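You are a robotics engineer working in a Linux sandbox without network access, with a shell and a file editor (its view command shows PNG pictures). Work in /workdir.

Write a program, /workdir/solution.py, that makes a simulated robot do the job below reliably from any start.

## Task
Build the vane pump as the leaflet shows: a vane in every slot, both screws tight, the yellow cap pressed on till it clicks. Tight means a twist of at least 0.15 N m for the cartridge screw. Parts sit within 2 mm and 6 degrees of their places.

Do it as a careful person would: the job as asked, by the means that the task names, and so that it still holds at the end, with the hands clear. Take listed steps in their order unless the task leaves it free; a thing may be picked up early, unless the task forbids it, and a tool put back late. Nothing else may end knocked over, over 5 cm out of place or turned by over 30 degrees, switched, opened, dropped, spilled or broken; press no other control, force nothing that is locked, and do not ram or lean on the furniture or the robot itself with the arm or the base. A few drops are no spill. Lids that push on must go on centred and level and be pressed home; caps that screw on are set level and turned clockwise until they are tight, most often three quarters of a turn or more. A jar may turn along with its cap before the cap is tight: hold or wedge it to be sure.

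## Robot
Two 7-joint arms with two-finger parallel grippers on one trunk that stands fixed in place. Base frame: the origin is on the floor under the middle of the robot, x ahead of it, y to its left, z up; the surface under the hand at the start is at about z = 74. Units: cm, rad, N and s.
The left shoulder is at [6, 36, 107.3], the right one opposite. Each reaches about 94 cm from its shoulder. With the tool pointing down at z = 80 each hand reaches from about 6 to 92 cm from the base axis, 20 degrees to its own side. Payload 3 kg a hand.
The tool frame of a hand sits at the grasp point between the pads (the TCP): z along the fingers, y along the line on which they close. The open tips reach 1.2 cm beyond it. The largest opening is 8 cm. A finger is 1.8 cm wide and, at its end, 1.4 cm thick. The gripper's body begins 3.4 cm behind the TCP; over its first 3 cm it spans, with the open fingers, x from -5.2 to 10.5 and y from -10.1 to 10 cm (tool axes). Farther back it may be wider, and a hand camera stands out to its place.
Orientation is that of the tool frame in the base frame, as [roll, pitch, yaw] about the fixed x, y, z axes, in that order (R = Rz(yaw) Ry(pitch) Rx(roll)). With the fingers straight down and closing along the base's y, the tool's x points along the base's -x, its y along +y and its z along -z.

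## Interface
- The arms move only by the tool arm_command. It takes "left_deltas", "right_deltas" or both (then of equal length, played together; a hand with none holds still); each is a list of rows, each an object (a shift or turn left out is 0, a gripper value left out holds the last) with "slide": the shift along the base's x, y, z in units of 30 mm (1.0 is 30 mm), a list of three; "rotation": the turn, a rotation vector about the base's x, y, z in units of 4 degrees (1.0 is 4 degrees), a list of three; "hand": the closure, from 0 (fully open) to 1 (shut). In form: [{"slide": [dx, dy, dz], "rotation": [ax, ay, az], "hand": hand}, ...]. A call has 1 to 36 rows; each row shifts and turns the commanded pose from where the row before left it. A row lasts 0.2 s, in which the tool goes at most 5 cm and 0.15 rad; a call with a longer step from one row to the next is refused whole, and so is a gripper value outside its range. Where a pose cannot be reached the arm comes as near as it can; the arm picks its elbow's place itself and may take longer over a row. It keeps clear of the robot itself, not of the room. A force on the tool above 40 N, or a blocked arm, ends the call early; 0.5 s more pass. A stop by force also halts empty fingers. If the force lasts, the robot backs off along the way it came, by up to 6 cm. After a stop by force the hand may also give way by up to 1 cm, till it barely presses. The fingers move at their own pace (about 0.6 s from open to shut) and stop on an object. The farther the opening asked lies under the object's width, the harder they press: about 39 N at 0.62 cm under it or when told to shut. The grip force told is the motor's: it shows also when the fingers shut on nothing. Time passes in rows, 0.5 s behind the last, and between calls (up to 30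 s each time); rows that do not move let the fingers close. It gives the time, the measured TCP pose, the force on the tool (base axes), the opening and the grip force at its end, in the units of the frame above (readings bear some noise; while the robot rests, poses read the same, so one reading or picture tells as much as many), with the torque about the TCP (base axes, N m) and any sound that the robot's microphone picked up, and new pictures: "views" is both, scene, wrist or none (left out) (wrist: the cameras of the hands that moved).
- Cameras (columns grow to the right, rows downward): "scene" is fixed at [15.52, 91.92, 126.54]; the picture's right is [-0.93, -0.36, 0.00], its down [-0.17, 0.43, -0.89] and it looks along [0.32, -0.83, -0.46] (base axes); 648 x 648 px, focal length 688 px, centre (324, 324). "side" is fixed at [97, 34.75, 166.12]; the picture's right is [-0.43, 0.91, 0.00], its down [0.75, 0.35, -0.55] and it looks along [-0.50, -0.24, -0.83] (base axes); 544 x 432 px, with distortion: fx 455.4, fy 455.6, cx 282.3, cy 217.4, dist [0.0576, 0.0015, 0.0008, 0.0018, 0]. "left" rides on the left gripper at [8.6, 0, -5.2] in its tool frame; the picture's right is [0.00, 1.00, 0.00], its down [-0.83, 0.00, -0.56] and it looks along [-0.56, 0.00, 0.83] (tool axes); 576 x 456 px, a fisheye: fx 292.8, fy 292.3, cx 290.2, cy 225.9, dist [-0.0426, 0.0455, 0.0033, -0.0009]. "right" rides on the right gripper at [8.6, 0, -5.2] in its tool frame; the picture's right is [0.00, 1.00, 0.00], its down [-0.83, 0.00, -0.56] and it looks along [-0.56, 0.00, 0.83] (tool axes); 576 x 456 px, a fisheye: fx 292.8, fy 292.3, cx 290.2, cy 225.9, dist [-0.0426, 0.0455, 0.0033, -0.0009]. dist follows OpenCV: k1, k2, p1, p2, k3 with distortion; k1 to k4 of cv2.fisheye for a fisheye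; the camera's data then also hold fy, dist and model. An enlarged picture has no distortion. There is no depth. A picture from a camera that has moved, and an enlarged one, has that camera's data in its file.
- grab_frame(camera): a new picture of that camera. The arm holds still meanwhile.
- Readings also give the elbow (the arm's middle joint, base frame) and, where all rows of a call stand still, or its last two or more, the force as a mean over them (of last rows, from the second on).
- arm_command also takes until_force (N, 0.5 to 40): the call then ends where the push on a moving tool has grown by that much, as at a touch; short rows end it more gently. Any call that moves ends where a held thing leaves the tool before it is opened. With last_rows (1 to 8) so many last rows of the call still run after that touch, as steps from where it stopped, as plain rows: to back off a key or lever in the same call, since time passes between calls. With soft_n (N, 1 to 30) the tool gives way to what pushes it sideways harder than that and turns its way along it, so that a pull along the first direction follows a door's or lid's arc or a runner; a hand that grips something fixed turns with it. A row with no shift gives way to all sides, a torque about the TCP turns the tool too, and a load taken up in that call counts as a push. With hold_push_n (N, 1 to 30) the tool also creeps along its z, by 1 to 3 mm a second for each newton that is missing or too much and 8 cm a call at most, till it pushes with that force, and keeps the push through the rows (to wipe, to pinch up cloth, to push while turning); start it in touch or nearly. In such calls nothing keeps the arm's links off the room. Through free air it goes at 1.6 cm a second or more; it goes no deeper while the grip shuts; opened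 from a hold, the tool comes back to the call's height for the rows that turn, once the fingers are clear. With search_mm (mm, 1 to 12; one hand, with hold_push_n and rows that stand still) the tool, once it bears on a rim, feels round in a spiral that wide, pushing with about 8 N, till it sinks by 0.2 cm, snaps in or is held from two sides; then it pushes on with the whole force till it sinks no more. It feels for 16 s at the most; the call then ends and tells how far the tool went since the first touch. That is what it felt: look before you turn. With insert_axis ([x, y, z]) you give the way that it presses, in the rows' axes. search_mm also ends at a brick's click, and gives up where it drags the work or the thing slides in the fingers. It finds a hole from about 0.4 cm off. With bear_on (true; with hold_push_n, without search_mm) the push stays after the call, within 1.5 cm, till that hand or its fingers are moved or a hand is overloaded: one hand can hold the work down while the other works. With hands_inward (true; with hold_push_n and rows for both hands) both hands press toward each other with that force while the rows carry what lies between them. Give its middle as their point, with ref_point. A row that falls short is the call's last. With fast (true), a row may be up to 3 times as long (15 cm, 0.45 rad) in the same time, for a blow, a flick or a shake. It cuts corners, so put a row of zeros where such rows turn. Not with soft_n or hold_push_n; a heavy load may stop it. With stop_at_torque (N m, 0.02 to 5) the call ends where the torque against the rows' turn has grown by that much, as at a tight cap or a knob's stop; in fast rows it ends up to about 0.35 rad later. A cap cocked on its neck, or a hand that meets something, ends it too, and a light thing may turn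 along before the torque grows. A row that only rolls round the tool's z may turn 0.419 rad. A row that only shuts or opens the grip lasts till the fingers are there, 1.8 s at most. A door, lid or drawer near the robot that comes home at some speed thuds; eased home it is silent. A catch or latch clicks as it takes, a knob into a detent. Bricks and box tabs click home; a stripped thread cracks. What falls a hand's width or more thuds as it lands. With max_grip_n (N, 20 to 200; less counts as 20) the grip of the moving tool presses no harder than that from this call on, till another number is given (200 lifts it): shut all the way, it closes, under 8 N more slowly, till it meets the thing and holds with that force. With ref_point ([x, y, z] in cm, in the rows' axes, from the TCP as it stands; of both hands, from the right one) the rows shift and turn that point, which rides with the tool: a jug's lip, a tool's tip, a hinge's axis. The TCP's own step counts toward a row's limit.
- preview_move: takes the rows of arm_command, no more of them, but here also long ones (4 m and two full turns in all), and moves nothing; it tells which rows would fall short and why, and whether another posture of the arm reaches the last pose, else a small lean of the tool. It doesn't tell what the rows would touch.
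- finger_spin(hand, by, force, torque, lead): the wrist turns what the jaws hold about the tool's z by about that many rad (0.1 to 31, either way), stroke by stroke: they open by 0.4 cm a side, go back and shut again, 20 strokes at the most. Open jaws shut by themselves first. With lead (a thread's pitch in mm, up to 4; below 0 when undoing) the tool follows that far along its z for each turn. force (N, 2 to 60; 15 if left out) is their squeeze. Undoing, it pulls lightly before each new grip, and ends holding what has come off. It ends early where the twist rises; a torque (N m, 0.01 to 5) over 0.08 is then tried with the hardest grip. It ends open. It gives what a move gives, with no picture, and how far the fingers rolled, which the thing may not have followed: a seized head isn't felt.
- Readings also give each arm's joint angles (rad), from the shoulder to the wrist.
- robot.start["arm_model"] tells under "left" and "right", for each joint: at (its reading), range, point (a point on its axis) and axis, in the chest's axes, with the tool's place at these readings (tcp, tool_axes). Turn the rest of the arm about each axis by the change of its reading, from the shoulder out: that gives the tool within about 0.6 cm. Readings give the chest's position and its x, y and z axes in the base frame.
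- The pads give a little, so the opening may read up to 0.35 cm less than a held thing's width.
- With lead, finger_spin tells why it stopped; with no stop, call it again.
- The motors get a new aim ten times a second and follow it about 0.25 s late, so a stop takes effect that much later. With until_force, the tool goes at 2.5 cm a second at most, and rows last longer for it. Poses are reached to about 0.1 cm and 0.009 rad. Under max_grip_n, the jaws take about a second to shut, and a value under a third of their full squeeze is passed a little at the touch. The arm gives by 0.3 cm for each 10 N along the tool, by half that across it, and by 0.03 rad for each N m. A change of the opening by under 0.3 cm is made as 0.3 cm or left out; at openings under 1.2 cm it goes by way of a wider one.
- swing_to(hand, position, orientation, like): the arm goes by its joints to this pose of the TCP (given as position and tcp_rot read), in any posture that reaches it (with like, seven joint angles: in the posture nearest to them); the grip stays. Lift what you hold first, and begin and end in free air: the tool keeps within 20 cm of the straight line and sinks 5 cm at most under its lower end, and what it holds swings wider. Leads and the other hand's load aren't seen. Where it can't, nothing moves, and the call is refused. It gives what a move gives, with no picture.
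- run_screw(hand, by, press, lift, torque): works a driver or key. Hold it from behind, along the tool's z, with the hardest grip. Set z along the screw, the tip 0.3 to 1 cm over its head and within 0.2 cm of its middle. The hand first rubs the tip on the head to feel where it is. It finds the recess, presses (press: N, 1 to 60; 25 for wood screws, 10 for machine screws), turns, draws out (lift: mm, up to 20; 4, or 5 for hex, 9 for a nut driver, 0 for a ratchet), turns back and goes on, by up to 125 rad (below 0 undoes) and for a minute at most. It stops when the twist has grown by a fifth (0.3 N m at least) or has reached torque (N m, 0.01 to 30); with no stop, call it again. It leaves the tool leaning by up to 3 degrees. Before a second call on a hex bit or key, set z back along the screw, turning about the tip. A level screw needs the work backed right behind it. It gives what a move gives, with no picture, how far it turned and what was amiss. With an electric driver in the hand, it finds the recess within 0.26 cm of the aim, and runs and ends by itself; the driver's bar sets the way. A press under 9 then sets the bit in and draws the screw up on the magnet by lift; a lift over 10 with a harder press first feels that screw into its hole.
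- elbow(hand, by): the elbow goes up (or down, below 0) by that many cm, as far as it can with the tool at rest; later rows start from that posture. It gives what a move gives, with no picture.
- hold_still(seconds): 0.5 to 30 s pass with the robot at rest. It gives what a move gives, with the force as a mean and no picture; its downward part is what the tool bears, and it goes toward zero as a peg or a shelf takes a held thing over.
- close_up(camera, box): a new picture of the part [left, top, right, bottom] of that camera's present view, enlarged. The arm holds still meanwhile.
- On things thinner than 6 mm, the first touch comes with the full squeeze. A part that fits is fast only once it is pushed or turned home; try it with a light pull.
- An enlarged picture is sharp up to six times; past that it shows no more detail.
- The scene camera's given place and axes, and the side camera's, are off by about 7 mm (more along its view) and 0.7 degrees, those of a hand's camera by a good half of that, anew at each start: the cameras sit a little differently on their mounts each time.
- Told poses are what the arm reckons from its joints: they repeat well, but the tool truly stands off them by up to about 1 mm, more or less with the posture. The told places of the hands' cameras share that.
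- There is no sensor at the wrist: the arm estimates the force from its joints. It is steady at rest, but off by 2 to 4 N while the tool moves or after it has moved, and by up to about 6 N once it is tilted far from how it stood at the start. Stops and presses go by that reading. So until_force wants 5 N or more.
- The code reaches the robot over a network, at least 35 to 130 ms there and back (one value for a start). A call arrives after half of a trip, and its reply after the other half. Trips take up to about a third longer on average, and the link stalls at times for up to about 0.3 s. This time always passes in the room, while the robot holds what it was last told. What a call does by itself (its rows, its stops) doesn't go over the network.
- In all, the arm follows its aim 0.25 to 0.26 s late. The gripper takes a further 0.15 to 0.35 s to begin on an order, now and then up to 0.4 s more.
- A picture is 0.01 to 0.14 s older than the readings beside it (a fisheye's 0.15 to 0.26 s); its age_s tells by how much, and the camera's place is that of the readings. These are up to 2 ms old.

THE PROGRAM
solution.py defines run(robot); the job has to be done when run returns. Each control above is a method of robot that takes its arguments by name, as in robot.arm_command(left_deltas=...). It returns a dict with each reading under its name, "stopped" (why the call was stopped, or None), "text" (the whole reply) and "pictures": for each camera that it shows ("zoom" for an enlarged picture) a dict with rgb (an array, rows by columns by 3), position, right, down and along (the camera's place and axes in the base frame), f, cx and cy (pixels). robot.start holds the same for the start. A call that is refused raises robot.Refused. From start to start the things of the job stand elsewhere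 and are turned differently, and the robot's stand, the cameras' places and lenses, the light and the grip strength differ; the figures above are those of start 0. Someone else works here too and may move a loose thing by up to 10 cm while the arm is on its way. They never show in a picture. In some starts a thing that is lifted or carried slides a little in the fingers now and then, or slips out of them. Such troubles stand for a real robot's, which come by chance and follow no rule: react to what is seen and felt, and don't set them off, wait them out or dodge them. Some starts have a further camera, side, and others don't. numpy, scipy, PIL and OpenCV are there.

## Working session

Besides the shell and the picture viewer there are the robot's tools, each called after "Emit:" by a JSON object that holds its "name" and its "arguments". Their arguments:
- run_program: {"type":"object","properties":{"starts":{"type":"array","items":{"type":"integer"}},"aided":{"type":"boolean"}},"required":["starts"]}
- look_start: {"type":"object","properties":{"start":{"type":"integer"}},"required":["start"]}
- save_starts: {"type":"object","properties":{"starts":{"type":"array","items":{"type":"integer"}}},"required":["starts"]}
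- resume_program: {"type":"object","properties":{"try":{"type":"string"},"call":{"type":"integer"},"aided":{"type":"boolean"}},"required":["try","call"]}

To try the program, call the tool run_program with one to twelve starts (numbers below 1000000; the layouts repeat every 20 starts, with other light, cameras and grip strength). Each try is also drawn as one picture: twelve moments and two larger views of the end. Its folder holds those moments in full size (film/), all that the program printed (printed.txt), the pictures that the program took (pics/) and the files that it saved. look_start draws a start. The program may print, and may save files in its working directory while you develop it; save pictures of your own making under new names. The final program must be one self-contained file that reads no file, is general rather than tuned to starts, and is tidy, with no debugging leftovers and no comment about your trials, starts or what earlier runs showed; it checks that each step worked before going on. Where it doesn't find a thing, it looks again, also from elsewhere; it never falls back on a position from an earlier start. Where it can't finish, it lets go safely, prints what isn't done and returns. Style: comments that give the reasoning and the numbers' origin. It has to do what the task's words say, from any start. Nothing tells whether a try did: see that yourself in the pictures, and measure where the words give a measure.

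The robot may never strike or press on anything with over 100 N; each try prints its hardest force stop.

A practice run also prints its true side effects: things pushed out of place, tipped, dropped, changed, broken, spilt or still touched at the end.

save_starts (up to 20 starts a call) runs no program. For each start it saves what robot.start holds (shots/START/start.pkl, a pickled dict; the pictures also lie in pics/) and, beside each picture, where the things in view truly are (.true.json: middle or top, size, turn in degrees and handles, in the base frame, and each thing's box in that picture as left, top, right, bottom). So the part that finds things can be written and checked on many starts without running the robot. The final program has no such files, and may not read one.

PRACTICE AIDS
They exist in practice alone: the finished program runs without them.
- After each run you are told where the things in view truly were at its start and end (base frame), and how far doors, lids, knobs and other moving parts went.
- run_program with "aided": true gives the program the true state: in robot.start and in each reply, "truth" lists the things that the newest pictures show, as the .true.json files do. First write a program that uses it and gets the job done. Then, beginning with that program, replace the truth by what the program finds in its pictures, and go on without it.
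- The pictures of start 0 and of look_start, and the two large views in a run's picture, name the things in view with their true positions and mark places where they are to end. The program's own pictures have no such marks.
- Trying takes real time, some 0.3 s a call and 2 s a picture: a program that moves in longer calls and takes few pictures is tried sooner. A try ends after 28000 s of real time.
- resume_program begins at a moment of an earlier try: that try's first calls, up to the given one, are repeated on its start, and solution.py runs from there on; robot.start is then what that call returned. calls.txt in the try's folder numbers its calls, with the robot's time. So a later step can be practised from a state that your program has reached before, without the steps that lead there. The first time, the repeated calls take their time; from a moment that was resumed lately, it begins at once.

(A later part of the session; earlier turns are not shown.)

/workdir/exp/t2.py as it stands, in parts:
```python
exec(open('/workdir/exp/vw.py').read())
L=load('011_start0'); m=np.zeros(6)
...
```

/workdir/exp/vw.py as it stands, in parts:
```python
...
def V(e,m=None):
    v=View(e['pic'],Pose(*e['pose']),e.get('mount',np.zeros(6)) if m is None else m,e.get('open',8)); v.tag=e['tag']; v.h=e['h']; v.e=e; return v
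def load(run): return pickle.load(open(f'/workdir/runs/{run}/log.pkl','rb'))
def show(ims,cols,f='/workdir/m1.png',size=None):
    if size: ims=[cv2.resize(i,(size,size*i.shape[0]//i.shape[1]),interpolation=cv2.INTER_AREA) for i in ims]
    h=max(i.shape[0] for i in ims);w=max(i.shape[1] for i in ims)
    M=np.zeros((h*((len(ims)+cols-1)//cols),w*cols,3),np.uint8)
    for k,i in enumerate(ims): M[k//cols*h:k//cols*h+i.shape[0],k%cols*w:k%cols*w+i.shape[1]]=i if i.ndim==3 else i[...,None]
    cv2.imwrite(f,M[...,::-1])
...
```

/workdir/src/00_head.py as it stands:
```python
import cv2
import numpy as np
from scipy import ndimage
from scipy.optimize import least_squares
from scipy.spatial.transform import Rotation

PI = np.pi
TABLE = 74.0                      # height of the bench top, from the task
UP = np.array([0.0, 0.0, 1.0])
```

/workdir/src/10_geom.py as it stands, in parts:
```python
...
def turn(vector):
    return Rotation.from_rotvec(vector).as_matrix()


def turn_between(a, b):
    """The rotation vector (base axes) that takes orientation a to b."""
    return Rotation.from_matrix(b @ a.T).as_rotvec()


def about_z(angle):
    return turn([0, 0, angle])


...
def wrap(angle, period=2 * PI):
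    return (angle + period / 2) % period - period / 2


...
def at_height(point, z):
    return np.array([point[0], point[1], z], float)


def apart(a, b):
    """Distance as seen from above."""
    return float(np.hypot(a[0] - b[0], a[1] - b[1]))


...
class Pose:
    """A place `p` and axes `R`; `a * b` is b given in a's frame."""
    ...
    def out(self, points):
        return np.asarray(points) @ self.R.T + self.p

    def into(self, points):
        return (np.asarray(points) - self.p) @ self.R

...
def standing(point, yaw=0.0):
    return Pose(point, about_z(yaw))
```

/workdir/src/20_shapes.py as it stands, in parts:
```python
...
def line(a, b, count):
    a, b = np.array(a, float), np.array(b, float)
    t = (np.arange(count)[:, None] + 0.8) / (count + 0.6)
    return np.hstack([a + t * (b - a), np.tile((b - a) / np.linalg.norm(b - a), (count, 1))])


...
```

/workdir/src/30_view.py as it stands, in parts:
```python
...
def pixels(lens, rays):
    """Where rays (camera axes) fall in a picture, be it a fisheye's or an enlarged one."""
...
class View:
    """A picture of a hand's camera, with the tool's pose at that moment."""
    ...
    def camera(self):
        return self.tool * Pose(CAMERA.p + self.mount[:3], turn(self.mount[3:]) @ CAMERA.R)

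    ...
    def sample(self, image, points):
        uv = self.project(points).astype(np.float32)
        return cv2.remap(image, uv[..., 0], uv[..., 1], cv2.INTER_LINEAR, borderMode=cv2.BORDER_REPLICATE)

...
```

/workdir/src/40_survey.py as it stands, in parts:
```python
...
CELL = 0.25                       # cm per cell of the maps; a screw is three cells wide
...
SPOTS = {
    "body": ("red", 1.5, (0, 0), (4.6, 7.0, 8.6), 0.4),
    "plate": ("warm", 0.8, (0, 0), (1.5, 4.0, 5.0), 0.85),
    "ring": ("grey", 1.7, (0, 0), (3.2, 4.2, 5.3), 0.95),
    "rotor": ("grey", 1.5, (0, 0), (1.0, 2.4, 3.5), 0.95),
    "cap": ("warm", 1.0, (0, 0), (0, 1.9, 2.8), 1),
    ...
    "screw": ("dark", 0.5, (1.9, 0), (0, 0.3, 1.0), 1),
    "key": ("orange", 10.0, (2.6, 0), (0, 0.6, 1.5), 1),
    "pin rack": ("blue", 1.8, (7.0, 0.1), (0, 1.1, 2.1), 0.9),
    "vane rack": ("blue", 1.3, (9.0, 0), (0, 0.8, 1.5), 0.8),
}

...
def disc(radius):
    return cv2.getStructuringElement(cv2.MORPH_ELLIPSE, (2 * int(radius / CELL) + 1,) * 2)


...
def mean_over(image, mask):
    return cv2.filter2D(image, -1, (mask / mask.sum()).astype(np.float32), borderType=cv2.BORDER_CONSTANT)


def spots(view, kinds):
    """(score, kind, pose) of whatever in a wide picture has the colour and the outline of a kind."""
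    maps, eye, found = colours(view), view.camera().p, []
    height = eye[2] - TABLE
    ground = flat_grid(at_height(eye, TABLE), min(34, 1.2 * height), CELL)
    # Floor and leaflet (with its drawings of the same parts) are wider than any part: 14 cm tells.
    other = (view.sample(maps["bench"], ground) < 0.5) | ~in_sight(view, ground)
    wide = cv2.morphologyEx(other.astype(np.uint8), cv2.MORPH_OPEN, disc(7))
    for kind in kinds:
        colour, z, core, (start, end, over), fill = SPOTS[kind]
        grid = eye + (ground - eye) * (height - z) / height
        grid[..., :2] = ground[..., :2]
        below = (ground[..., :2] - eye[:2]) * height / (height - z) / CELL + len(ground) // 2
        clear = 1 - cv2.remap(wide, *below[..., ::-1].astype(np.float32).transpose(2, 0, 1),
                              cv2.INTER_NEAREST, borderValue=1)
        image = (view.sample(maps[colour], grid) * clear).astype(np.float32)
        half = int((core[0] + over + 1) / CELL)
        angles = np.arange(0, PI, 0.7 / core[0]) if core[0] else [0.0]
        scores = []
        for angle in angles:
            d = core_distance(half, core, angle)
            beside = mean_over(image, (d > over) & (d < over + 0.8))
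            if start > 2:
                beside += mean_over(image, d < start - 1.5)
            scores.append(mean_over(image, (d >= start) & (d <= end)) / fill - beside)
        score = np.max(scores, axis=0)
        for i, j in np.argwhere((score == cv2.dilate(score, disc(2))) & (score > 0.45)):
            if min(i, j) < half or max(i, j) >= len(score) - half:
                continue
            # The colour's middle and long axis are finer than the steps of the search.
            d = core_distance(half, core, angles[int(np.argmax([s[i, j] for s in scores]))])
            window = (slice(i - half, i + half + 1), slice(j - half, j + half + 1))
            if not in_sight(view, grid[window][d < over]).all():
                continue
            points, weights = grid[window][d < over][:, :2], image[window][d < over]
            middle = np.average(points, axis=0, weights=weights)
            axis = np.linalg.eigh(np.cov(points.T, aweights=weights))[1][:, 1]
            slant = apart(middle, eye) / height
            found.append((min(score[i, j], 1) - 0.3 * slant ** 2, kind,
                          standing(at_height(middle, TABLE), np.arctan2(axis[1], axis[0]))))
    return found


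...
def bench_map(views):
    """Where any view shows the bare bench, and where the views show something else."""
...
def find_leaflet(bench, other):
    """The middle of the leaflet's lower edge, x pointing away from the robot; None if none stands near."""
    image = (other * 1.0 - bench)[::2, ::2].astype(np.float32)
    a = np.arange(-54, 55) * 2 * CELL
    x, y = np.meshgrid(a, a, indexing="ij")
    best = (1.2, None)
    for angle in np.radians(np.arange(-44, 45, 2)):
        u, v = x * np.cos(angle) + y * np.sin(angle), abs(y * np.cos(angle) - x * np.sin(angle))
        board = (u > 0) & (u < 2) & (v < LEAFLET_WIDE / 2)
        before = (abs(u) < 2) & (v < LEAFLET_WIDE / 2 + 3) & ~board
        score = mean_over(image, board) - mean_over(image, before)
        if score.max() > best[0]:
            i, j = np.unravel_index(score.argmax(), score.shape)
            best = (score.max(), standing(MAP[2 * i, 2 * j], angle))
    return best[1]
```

View /workdir/m1.png

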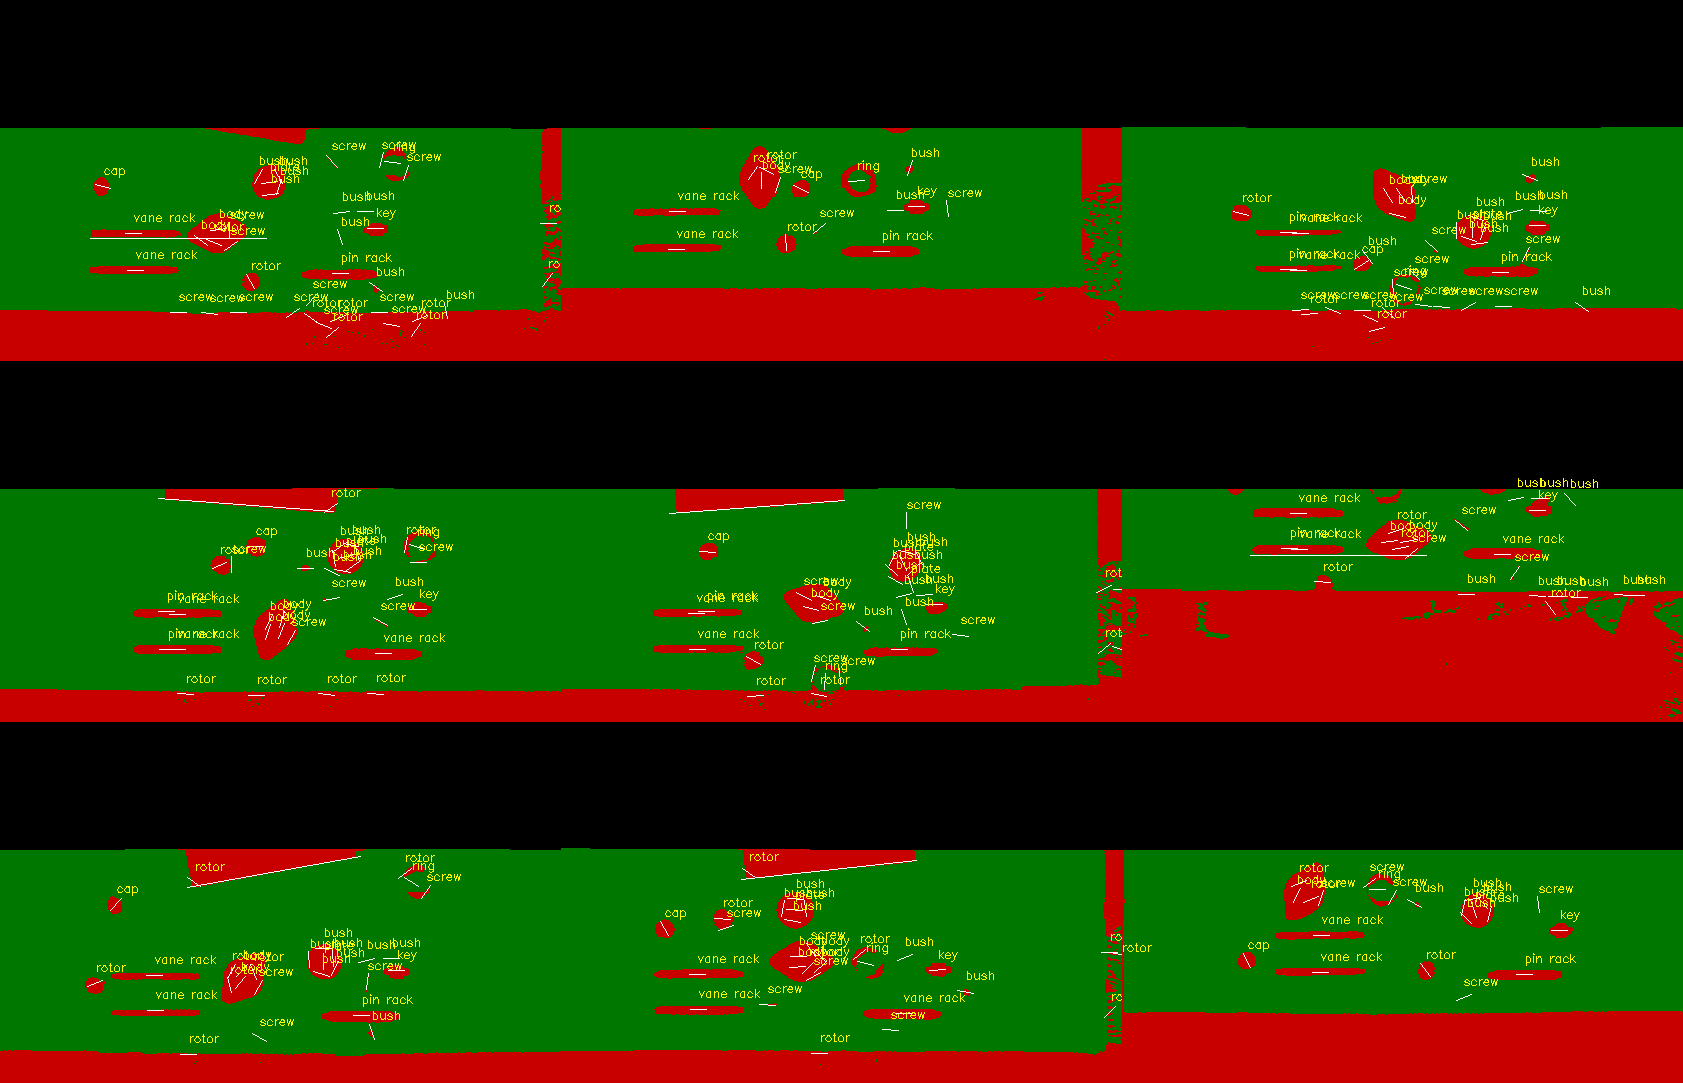

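```bash
cd /workdir
python3 - <<'E'
import re
f='src/40_survey.py'; s=open(f).read()
s=s.replace('''    "body": ("red", 1.5, (0, 0), (4.6, 7.0, 8.6), 0.4),
''','''    "body": ("red", 1.5, (0, 0), (0, 7.5, 9.0), 0.2),
    "rack": ("blue", 1.5, (9.0, 0), (0, 0.8, 2.2), 0.8),
    "key": ("orange", 10.0, (2.6, 0), (0, 0.6, 1.5), 1),
''')
s=s.replace('''    "key": ("orange", 10.0, (2.6, 0), (0, 0.6, 1.5), 1),
    "pin rack": ("blue", 1.8, (7.0, 0.1), (0, 1.1, 2.1), 0.9),
    "vane rack": ("blue", 1.3, (9.0, 0), (0, 0.8, 1.5), 0.8),
''','')
s=s.replace('''        grid = eye + (ground - eye) * (height - z) / height
        grid[..., :2] = ground[..., :2]
''','''        grid = ground + z * UP
''')
s=s.replace('''        half = int((core[0] + over + 1) / CELL)
''','''        rival = image
        if colour in ("grey", "warm", "dark"):      # shadows and rims of other things look alike
            rival = np.maximum(image, 1 - view.sample(maps["bench"] + maps["blue"], grid))
        half = int((core[0] + over + 1) / CELL)
''')
s=s.replace("beside = mean_over(image, (d > over)","beside = mean_over(rival, (d > over)")
s=s.replace('''            axis = np.linalg.eigh(np.cov(points.T, aweights=weights))[1][:, 1]
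''','''            sizes, axes = np.linalg.eigh(np.cov(points.T, aweights=weights))
''')
s=s.replace('''            found.append((min(score[i, j], 1) - 0.3 * slant ** 2, kind,
                          standing(at_height(middle, TABLE), np.arctan2(axis[1], axis[0]))))''','''            found.append(Spot(kind, min(score[i, j], 1) - 0.3 * slant ** 2, np.sqrt(12 * sizes[1]),
                              standing(at_height(middle, TABLE), np.arctan2(axes[1, 1], axes[0, 1]))))''')
s=s.replace('''def spots(view, kinds):
    """(score, kind, pose) of whatever''','''Spot = namedtuple("Spot", "kind score length pose")


def spots(view, kinds):
    """Whatever''')
s=s.replace('''    image = (other * 1.0 - bench)[::2, ::2].astype(np.float32)
''','''    wide = cv2.morphologyEx((~bench).astype(np.uint8), cv2.MORPH_OPEN, disc(7))
    image = (other * cv2.dilate(wide, disc(3)) - 1.0 * bench)[::2, ::2].astype(np.float32)
''')
s+='''

def footprint(spot):
    """Points along a spot's core, and how far from them no other thing can have its middle."""
    _, _, core, (_, end, _), _ = SPOTS[spot.kind]
    return spot.pose.out(np.linspace(-core[0], core[0], 9)[:, None] * [1, 0, 0]), end + 0.6


def sort_out(found, wanted, taken=()):
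    """The best spots of each kind, as many as wanted. Large kinds choose first, for their rims
    and shadows look like small ones. `taken` holds footprints that are accounted for."""
    chosen, taken = [], list(taken)
    for kind in SPOTS:
        mine = []
        for spot in sorted((s for s in found if s.kind == kind), key=lambda s: -s.score):
            free = all(min(apart(spot.pose.p, p) for p in points) > reach for points, reach in taken)
            if len(mine) < wanted.get(kind, 0) and (free or kind == "key"):
                mine.append(spot)
                taken += [footprint(spot)] if kind != "key" else []
        chosen += mine
    return chosen
'''
open(f,'w').write(s)
f='src/00_head.py'; s=open(f).read()
s='from collections import namedtuple\n\n'+s.replace('from scipy import ndimage\n','')
open(f,'w').write(s)
E
cat > src/50_arm.py <<'E'


# ---------------------------------------------------------------- an arm

class Trouble(Exception):
    """A step didn't go as it should; it can be tried again after a fresh look."""


def hand_points(opening):
    """Points on the fingers and on the rest of the hand, in tool axes. The sizes are the task's,
    split up as a side view of the hand shows them."""
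    profile = [(0, TIP), (0.7, TIP), (1.4, TIP), (1.4, 0.3), (1.35, -0.6), (1.8, -1.2), (2.2, -1.8), (2.5, -2.3)]
    fingers = [(x, side * (opening / 2 + out), z) for out, z in profile
               for x in (-0.9, -0.45, 0, 0.45, 0.9) for side in (-1, 1)]
    return np.array(fingers), HAND


def block(x, y, z, counts):
    return np.stack(np.meshgrid(*(np.linspace(*ends, n) for ends, n in zip((x, y, z), counts))), -1).reshape(-1, 3)


HAND = np.vstack([block((-2.4, 2.4), (-10.2, 10.2), (-11, -3.4), (4, 15, 3)),        # palm
                  block((-5.2, -3), (-1.8, 1.8), (-8.5, -4.3), (2, 3, 3)),           # box on its back
                  block((7, 11.2), (-1.8, 1.8), (-8.5, -3.4), (3, 3, 3)),            # camera
                  block((3.5, 5.5), (-1, 1), (-7, -7), (2, 2, 1)),                   # its bracket
                  block((-4.5, 4.5), (-9.5, 9.5), (-16, -12), (3, 7, 2)),            # flange and buttons
                  block((-6, 6), (-6, 6), (-30, -18), (4, 4, 4))])                   # wrist


class Arm:
    def __init__(self, robot, readings, side):
        self.robot, self.readings, self.side = robot, readings, side
        self.sign = 1 if side == "left" else -1
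        self.shoulder = np.array([6, 36 * self.sign, 107.3])
        self.mount = np.zeros(6)
        self.lens = None
        self.aim = self.pose()        # rows count from the pose last commanded, not from the one reached

    def read(self, name):
        return self.readings[f"{self.side}_{name}"]

    def pose(self):
        return Pose(self.read("position"), Rotation.from_euler("xyz", self.read("tcp_rot")).as_matrix())

    def azimuth(self, point):
        return float(np.arctan2(*(point - self.shoulder)[1::-1]))

    def yaw(self, pose):
        """The tool's yaw counted as the last joint must go: its 328 degrees lie 45 off centre."""
        middle = self.azimuth(pose.p - 20 * pose.R[:, 2]) - self.sign * PI / 4
        return middle + wrap(np.arctan2(-pose.R[0, 1], pose.R[1, 1]) - middle)

    def stretch(self, pose):
        """From the shoulder to the wrist, which lies 20.7 cm behind the TCP and 8.8 cm aside
        (from the arm's model). The arm is straight at 71.9 cm."""
        behind = pose.p - 20.7 * pose.R[:, 2] - self.shoulder
        along = behind @ pose.R[:, 2]
        return float(np.hypot(along, np.sqrt(behind @ behind - along ** 2) - 8.8))

    def reaches(self, pose):
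        off_centre = self.yaw(pose) - self.azimuth(pose.p - 20 * pose.R[:, 2]) + self.sign * PI / 4
        slant = PI - pose.lean
        return 26 < self.stretch(pose) < 70.3 and abs(off_centre) < 2.65 - 0.3 * slant

    def track(self, start, goal, step):
        """Poses from start to goal, at most `step` cm and 0.14 rad apart."""
        yaws = self.yaw(start), self.yaw(goal)
        leans = [about_z(-yaw) @ pose.R for yaw, pose in zip(yaws, (start, goal))]
        tilting = turn_between(*leans)
        angle = np.hypot(yaws[1] - yaws[0], np.linalg.norm(tilting))
        count = int(np.ceil(max(np.linalg.norm(goal.p - start.p) / step, angle / 0.14, 1)))
        return [Pose(start.p + t * (goal.p - start.p),
                     about_z(yaws[0] + t * (yaws[1] - yaws[0])) @ turn(t * tilting) @ leans[0])
                for t in np.arange(1, count + 1) / count]

    def call(self, control, **arguments):
        reply = getattr(self.robot, control)(**arguments)
        self.readings.update(reply)
        return reply

    def play(self, rows, **options):
        for first in range(0, len(rows), 36):
            reply = self.call("arm_command", **{f"{self.side}_deltas": rows[first:first + 36]}, **options)
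            if reply["stopped"]:
                break
        return reply

    def move(self, *goals, step=4.5, opening=None, **options):
        """Go through the goals. Returns whether the last was reached with no stop."""
        rows = []
        for goal in goals:
            for pose in self.track(self.aim, goal, step):
                rows.append({"slide": ((pose.p - self.aim.p) / 3).tolist(),
                             "rotation": (np.degrees(turn_between(self.aim.R, pose.R)) / 4).tolist()})
                self.aim = pose
        if opening is not None:
            rows[0]["hand"] = 1 - opening / 8
        stopped = self.play(rows, **options)["stopped"]
        now = self.pose()
        miss, skew = np.linalg.norm(now.p - self.aim.p), np.linalg.norm(turn_between(now.R, self.aim.R))
        if stopped or miss > 0.25 or skew > 0.02:
            self.aim = now
        return not stopped and miss < 0.6 and skew < 0.05

    def settle(self, goal, within=0.035):
        """The joints stick by up to a millimetre at the tool; small extra steps take most of it out."""
        for _ in range(3):
            now = self.pose()
            miss, skew = goal.p - now.p, turn_between(now.R, goal.R)
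            if np.hypot(*miss[:2]) < within and np.linalg.norm(skew) < 0.008:
                break
            self.aim = Pose(goal.p - 0.8 * miss, turn(-0.8 * skew) @ goal.R)
            self.move(goal)

    def set_jaws(self, opening):
        self.play([{"hand": 1 - opening / 8}])
        return self.read("opening")

    def view(self, picture):
        return View(picture, self.pose(), self.mount, self.read("opening"))

    def look_round(self):
        self.lens = self.robot.grab_frame(camera=self.side)["pictures"][self.side]
        return self.view(self.lens)

    def look(self, point, radius):
        """An enlarged picture of what lies within `radius` of a point."""
        ray = (self.pose() * Pose(CAMERA.p + self.mount[:3], CAMERA.R)).into(point)
        height, width = self.lens["rgb"].shape[:2]
        # Under a sixth of the picture's width, enlarging shows no more.
        half = int(np.clip(self.lens["f"] * np.arctan(radius / np.linalg.norm(ray)), width / 12, height / 2 - 1))
        u, v = np.clip(pixels(self.lens, ray), half, [width - half, height - half]).astype(int).tolist()
        reply = self.robot.close_up(camera=self.side, box=[u - half, v - half, u + half, v + half])
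        return self.view(reply["pictures"]["zoom"])
E
cat > exp/t3.py <<'E'
exec(open('/workdir/exp/vw.py').read())
ims=[]
W=dict(body=1,rack=3,key=1,plate=1,ring=1,rotor=1,cap=1,bush=1,screw=2)
for run in sys.argv[1:]:
    Vs=[V(e) for e in load(run) if e['pic'].get('model')=='fisheye'][:8]; t=time.time()
    F=[f for v in Vs for f in spots(v,SPOTS)]; K=sort_out(F,W); K2=sort_out(F,{k:n+(k in('screw','bush')) for k,n in W.items()})
    t1=time.time()-t
    b,o=bench_map(Vs); lf=find_leaflet(b,o)
    print(run,round(t1,1),lf and (lf.p[:2],round(lf.yaw,2)),' '.join(f"{s.kind}:{s.score:.2f}"+(f"/{s.length:.1f}" if s.kind=='rack' else '') for s in K2))
    im=np.dstack([o*200,b*120,b*0]).astype(np.uint8)[::-1,::-1].copy()
    px=lambda p:(int((70-p[1])*4),int((105-p[0])*4))
    for k,q,_,p in K: cv2.line(im,px(p.out([-2,0,0])),px(p.out([2,0,0])),(255,255,255)); cv2.putText(im,k,px(p.p+[3,0,0]),0,.4,(255,255,0))
    if lf: cv2.line(im,px(lf.out([0,-22,0])),px(lf.out([0,22,0])),(255,255,255))
    ims.append(im)
show(ims[:12],3)
E
python3 exp/t3.py 010_start{0,1,2,3,4,5,6,7,8,9}
python3 - <<'E'
exec(open('/workdir/exp/vw.py').read())
L=load('011_start0'); m=np.load('exp/ml0.npy')
def ray(v,uv):
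    c=v.lens; K=np.array([[c['f'],0,c['cx']],[0,c['fy'],c['cy']],[0,0,1]]); n=cv2.fisheye.undistortPoints(np.array([[uv]],float),K,c['dist'])[0,0]
    d=v.camera().R@[*n,1]; return v.camera().p,d/np.linalg.norm(d)
a,b=V(L[23],m),V(L[26],m)
def on(v,uv,z=74.1): o,d=ray(v,uv); return o+d*(z-o[2])/d[2]
A,B=on(b,(38,693-576)),on(b,(369,713-576)); print(A,B,on(a,(218,170)),on(a,(539,216)),np.linalg.norm(A-B))
u=(B-A)/np.linalg.norm(B-A)
for P,uv in((B,(342,955-576)),(A,(33,918-576))):
    o,d=ray(b,uv); X=o+d*((P-o)@u)/(d@u); print(X,X-P,np.hypot(*(X-P)[:2]))
E
```

```text
010_start0 5.3 None body:0.86 rack:1.00/17.3 rack:0.98/20.4 rack:0.98/20.6 key:0.98 plate:0.98 ring:0.97 rotor:0.99 cap:1.00 bush:0.99 bush:0.31 screw:0.88 screw:0.63
010_start1 5.3 None body:0.68 rack:1.00/20.1 rack:0.98/17.1 rack:0.98/20.0 key:1.00 ring:0.95 rotor:0.98 cap:1.00 bush:0.99 screw:0.89 screw:0.85
010_start2 6.0 None body:0.89 rack:0.98/17.1 rack:0.98/19.9 rack:0.97/19.9 key:0.96 plate:0.99 ring:0.85 rotor:0.99 cap:0.99 bush:0.98 bush:0.63 screw:0.90 screw:0.84
010_start3 5.4 (array([69. ,  8.5]), -0.07) body:0.94 rack:0.98/19.6 rack:0.98/17.7 rack:0.97/19.9 key:0.96 plate:1.00 ring:0.98 rotor:1.00 cap:0.99 bush:0.99 bush:0.46 screw:0.96 screw:0.87
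010_start4 5.3 (array([68.5, 21. ]), 0.07) body:0.92 rack:1.00/16.9 rack:0.99/20.4 rack:0.97/20.2 key:0.97 plate:1.00 ring:0.72 rotor:0.96 cap:0.98 bush:0.98 bush:0.36 screw:0.92 screw:0.83
010_start5 5.3 None body:0.78 rack:0.99/17.3 rack:0.98/19.7 rack:0.97/20.0 key:0.93 rotor:0.60 bush:0.51 screw:0.91 screw:0.81
010_start6 5.4 (array([67.5,  1.5]), 0.17) body:0.97 rack:1.00/17.4 rack:0.97/20.4 rack:0.96/20.3 key:0.95 plate:0.98 ring:0.97 rotor:0.99 cap:1.00 bush:0.99 bush:0.35 screw:0.95 screw:0.86
010_start7 5.2 (array([68.,  3.]), 0.1) body:0.87 rack:1.00/17.3 rack:0.99/19.9 rack:0.97/20.0 key:0.97 plate:1.00 ring:0.97 rotor:0.97 cap:1.00 bush:0.97 screw:0.92 screw:0.83
010_start8 5.5 None body:0.95 rack:0.99/20.3 rack:0.98/20.4 rack:0.96/16.9 key:0.97 plate:1.00 ring:0.98 rotor:0.97 cap:0.98 bush:0.98 screw:0.83 screw:0.82
010_start9 6.1 None body:0.45 rack:1.00/20.0 rack:0.99/20.4 rack:0.97/17.0 key:0.99 ring:0.98 rotor:0.97 cap:0.64 bush:0.53 bush:0.53 screw:0.96 screw:0.91
[69.124 -6.966 74.1  ] [76.624 34.976 74.1  ] [69.352 -6.446 74.1  ] [76.345 35.345 74.1  ] 42.60810381619853
[ 90.872  32.428 100.748] [14.247 -2.548 26.648] 14.473460802976895
[ 83.545  -9.545 100.551] [14.421 -2.579 26.451] 14.650088614148576
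```

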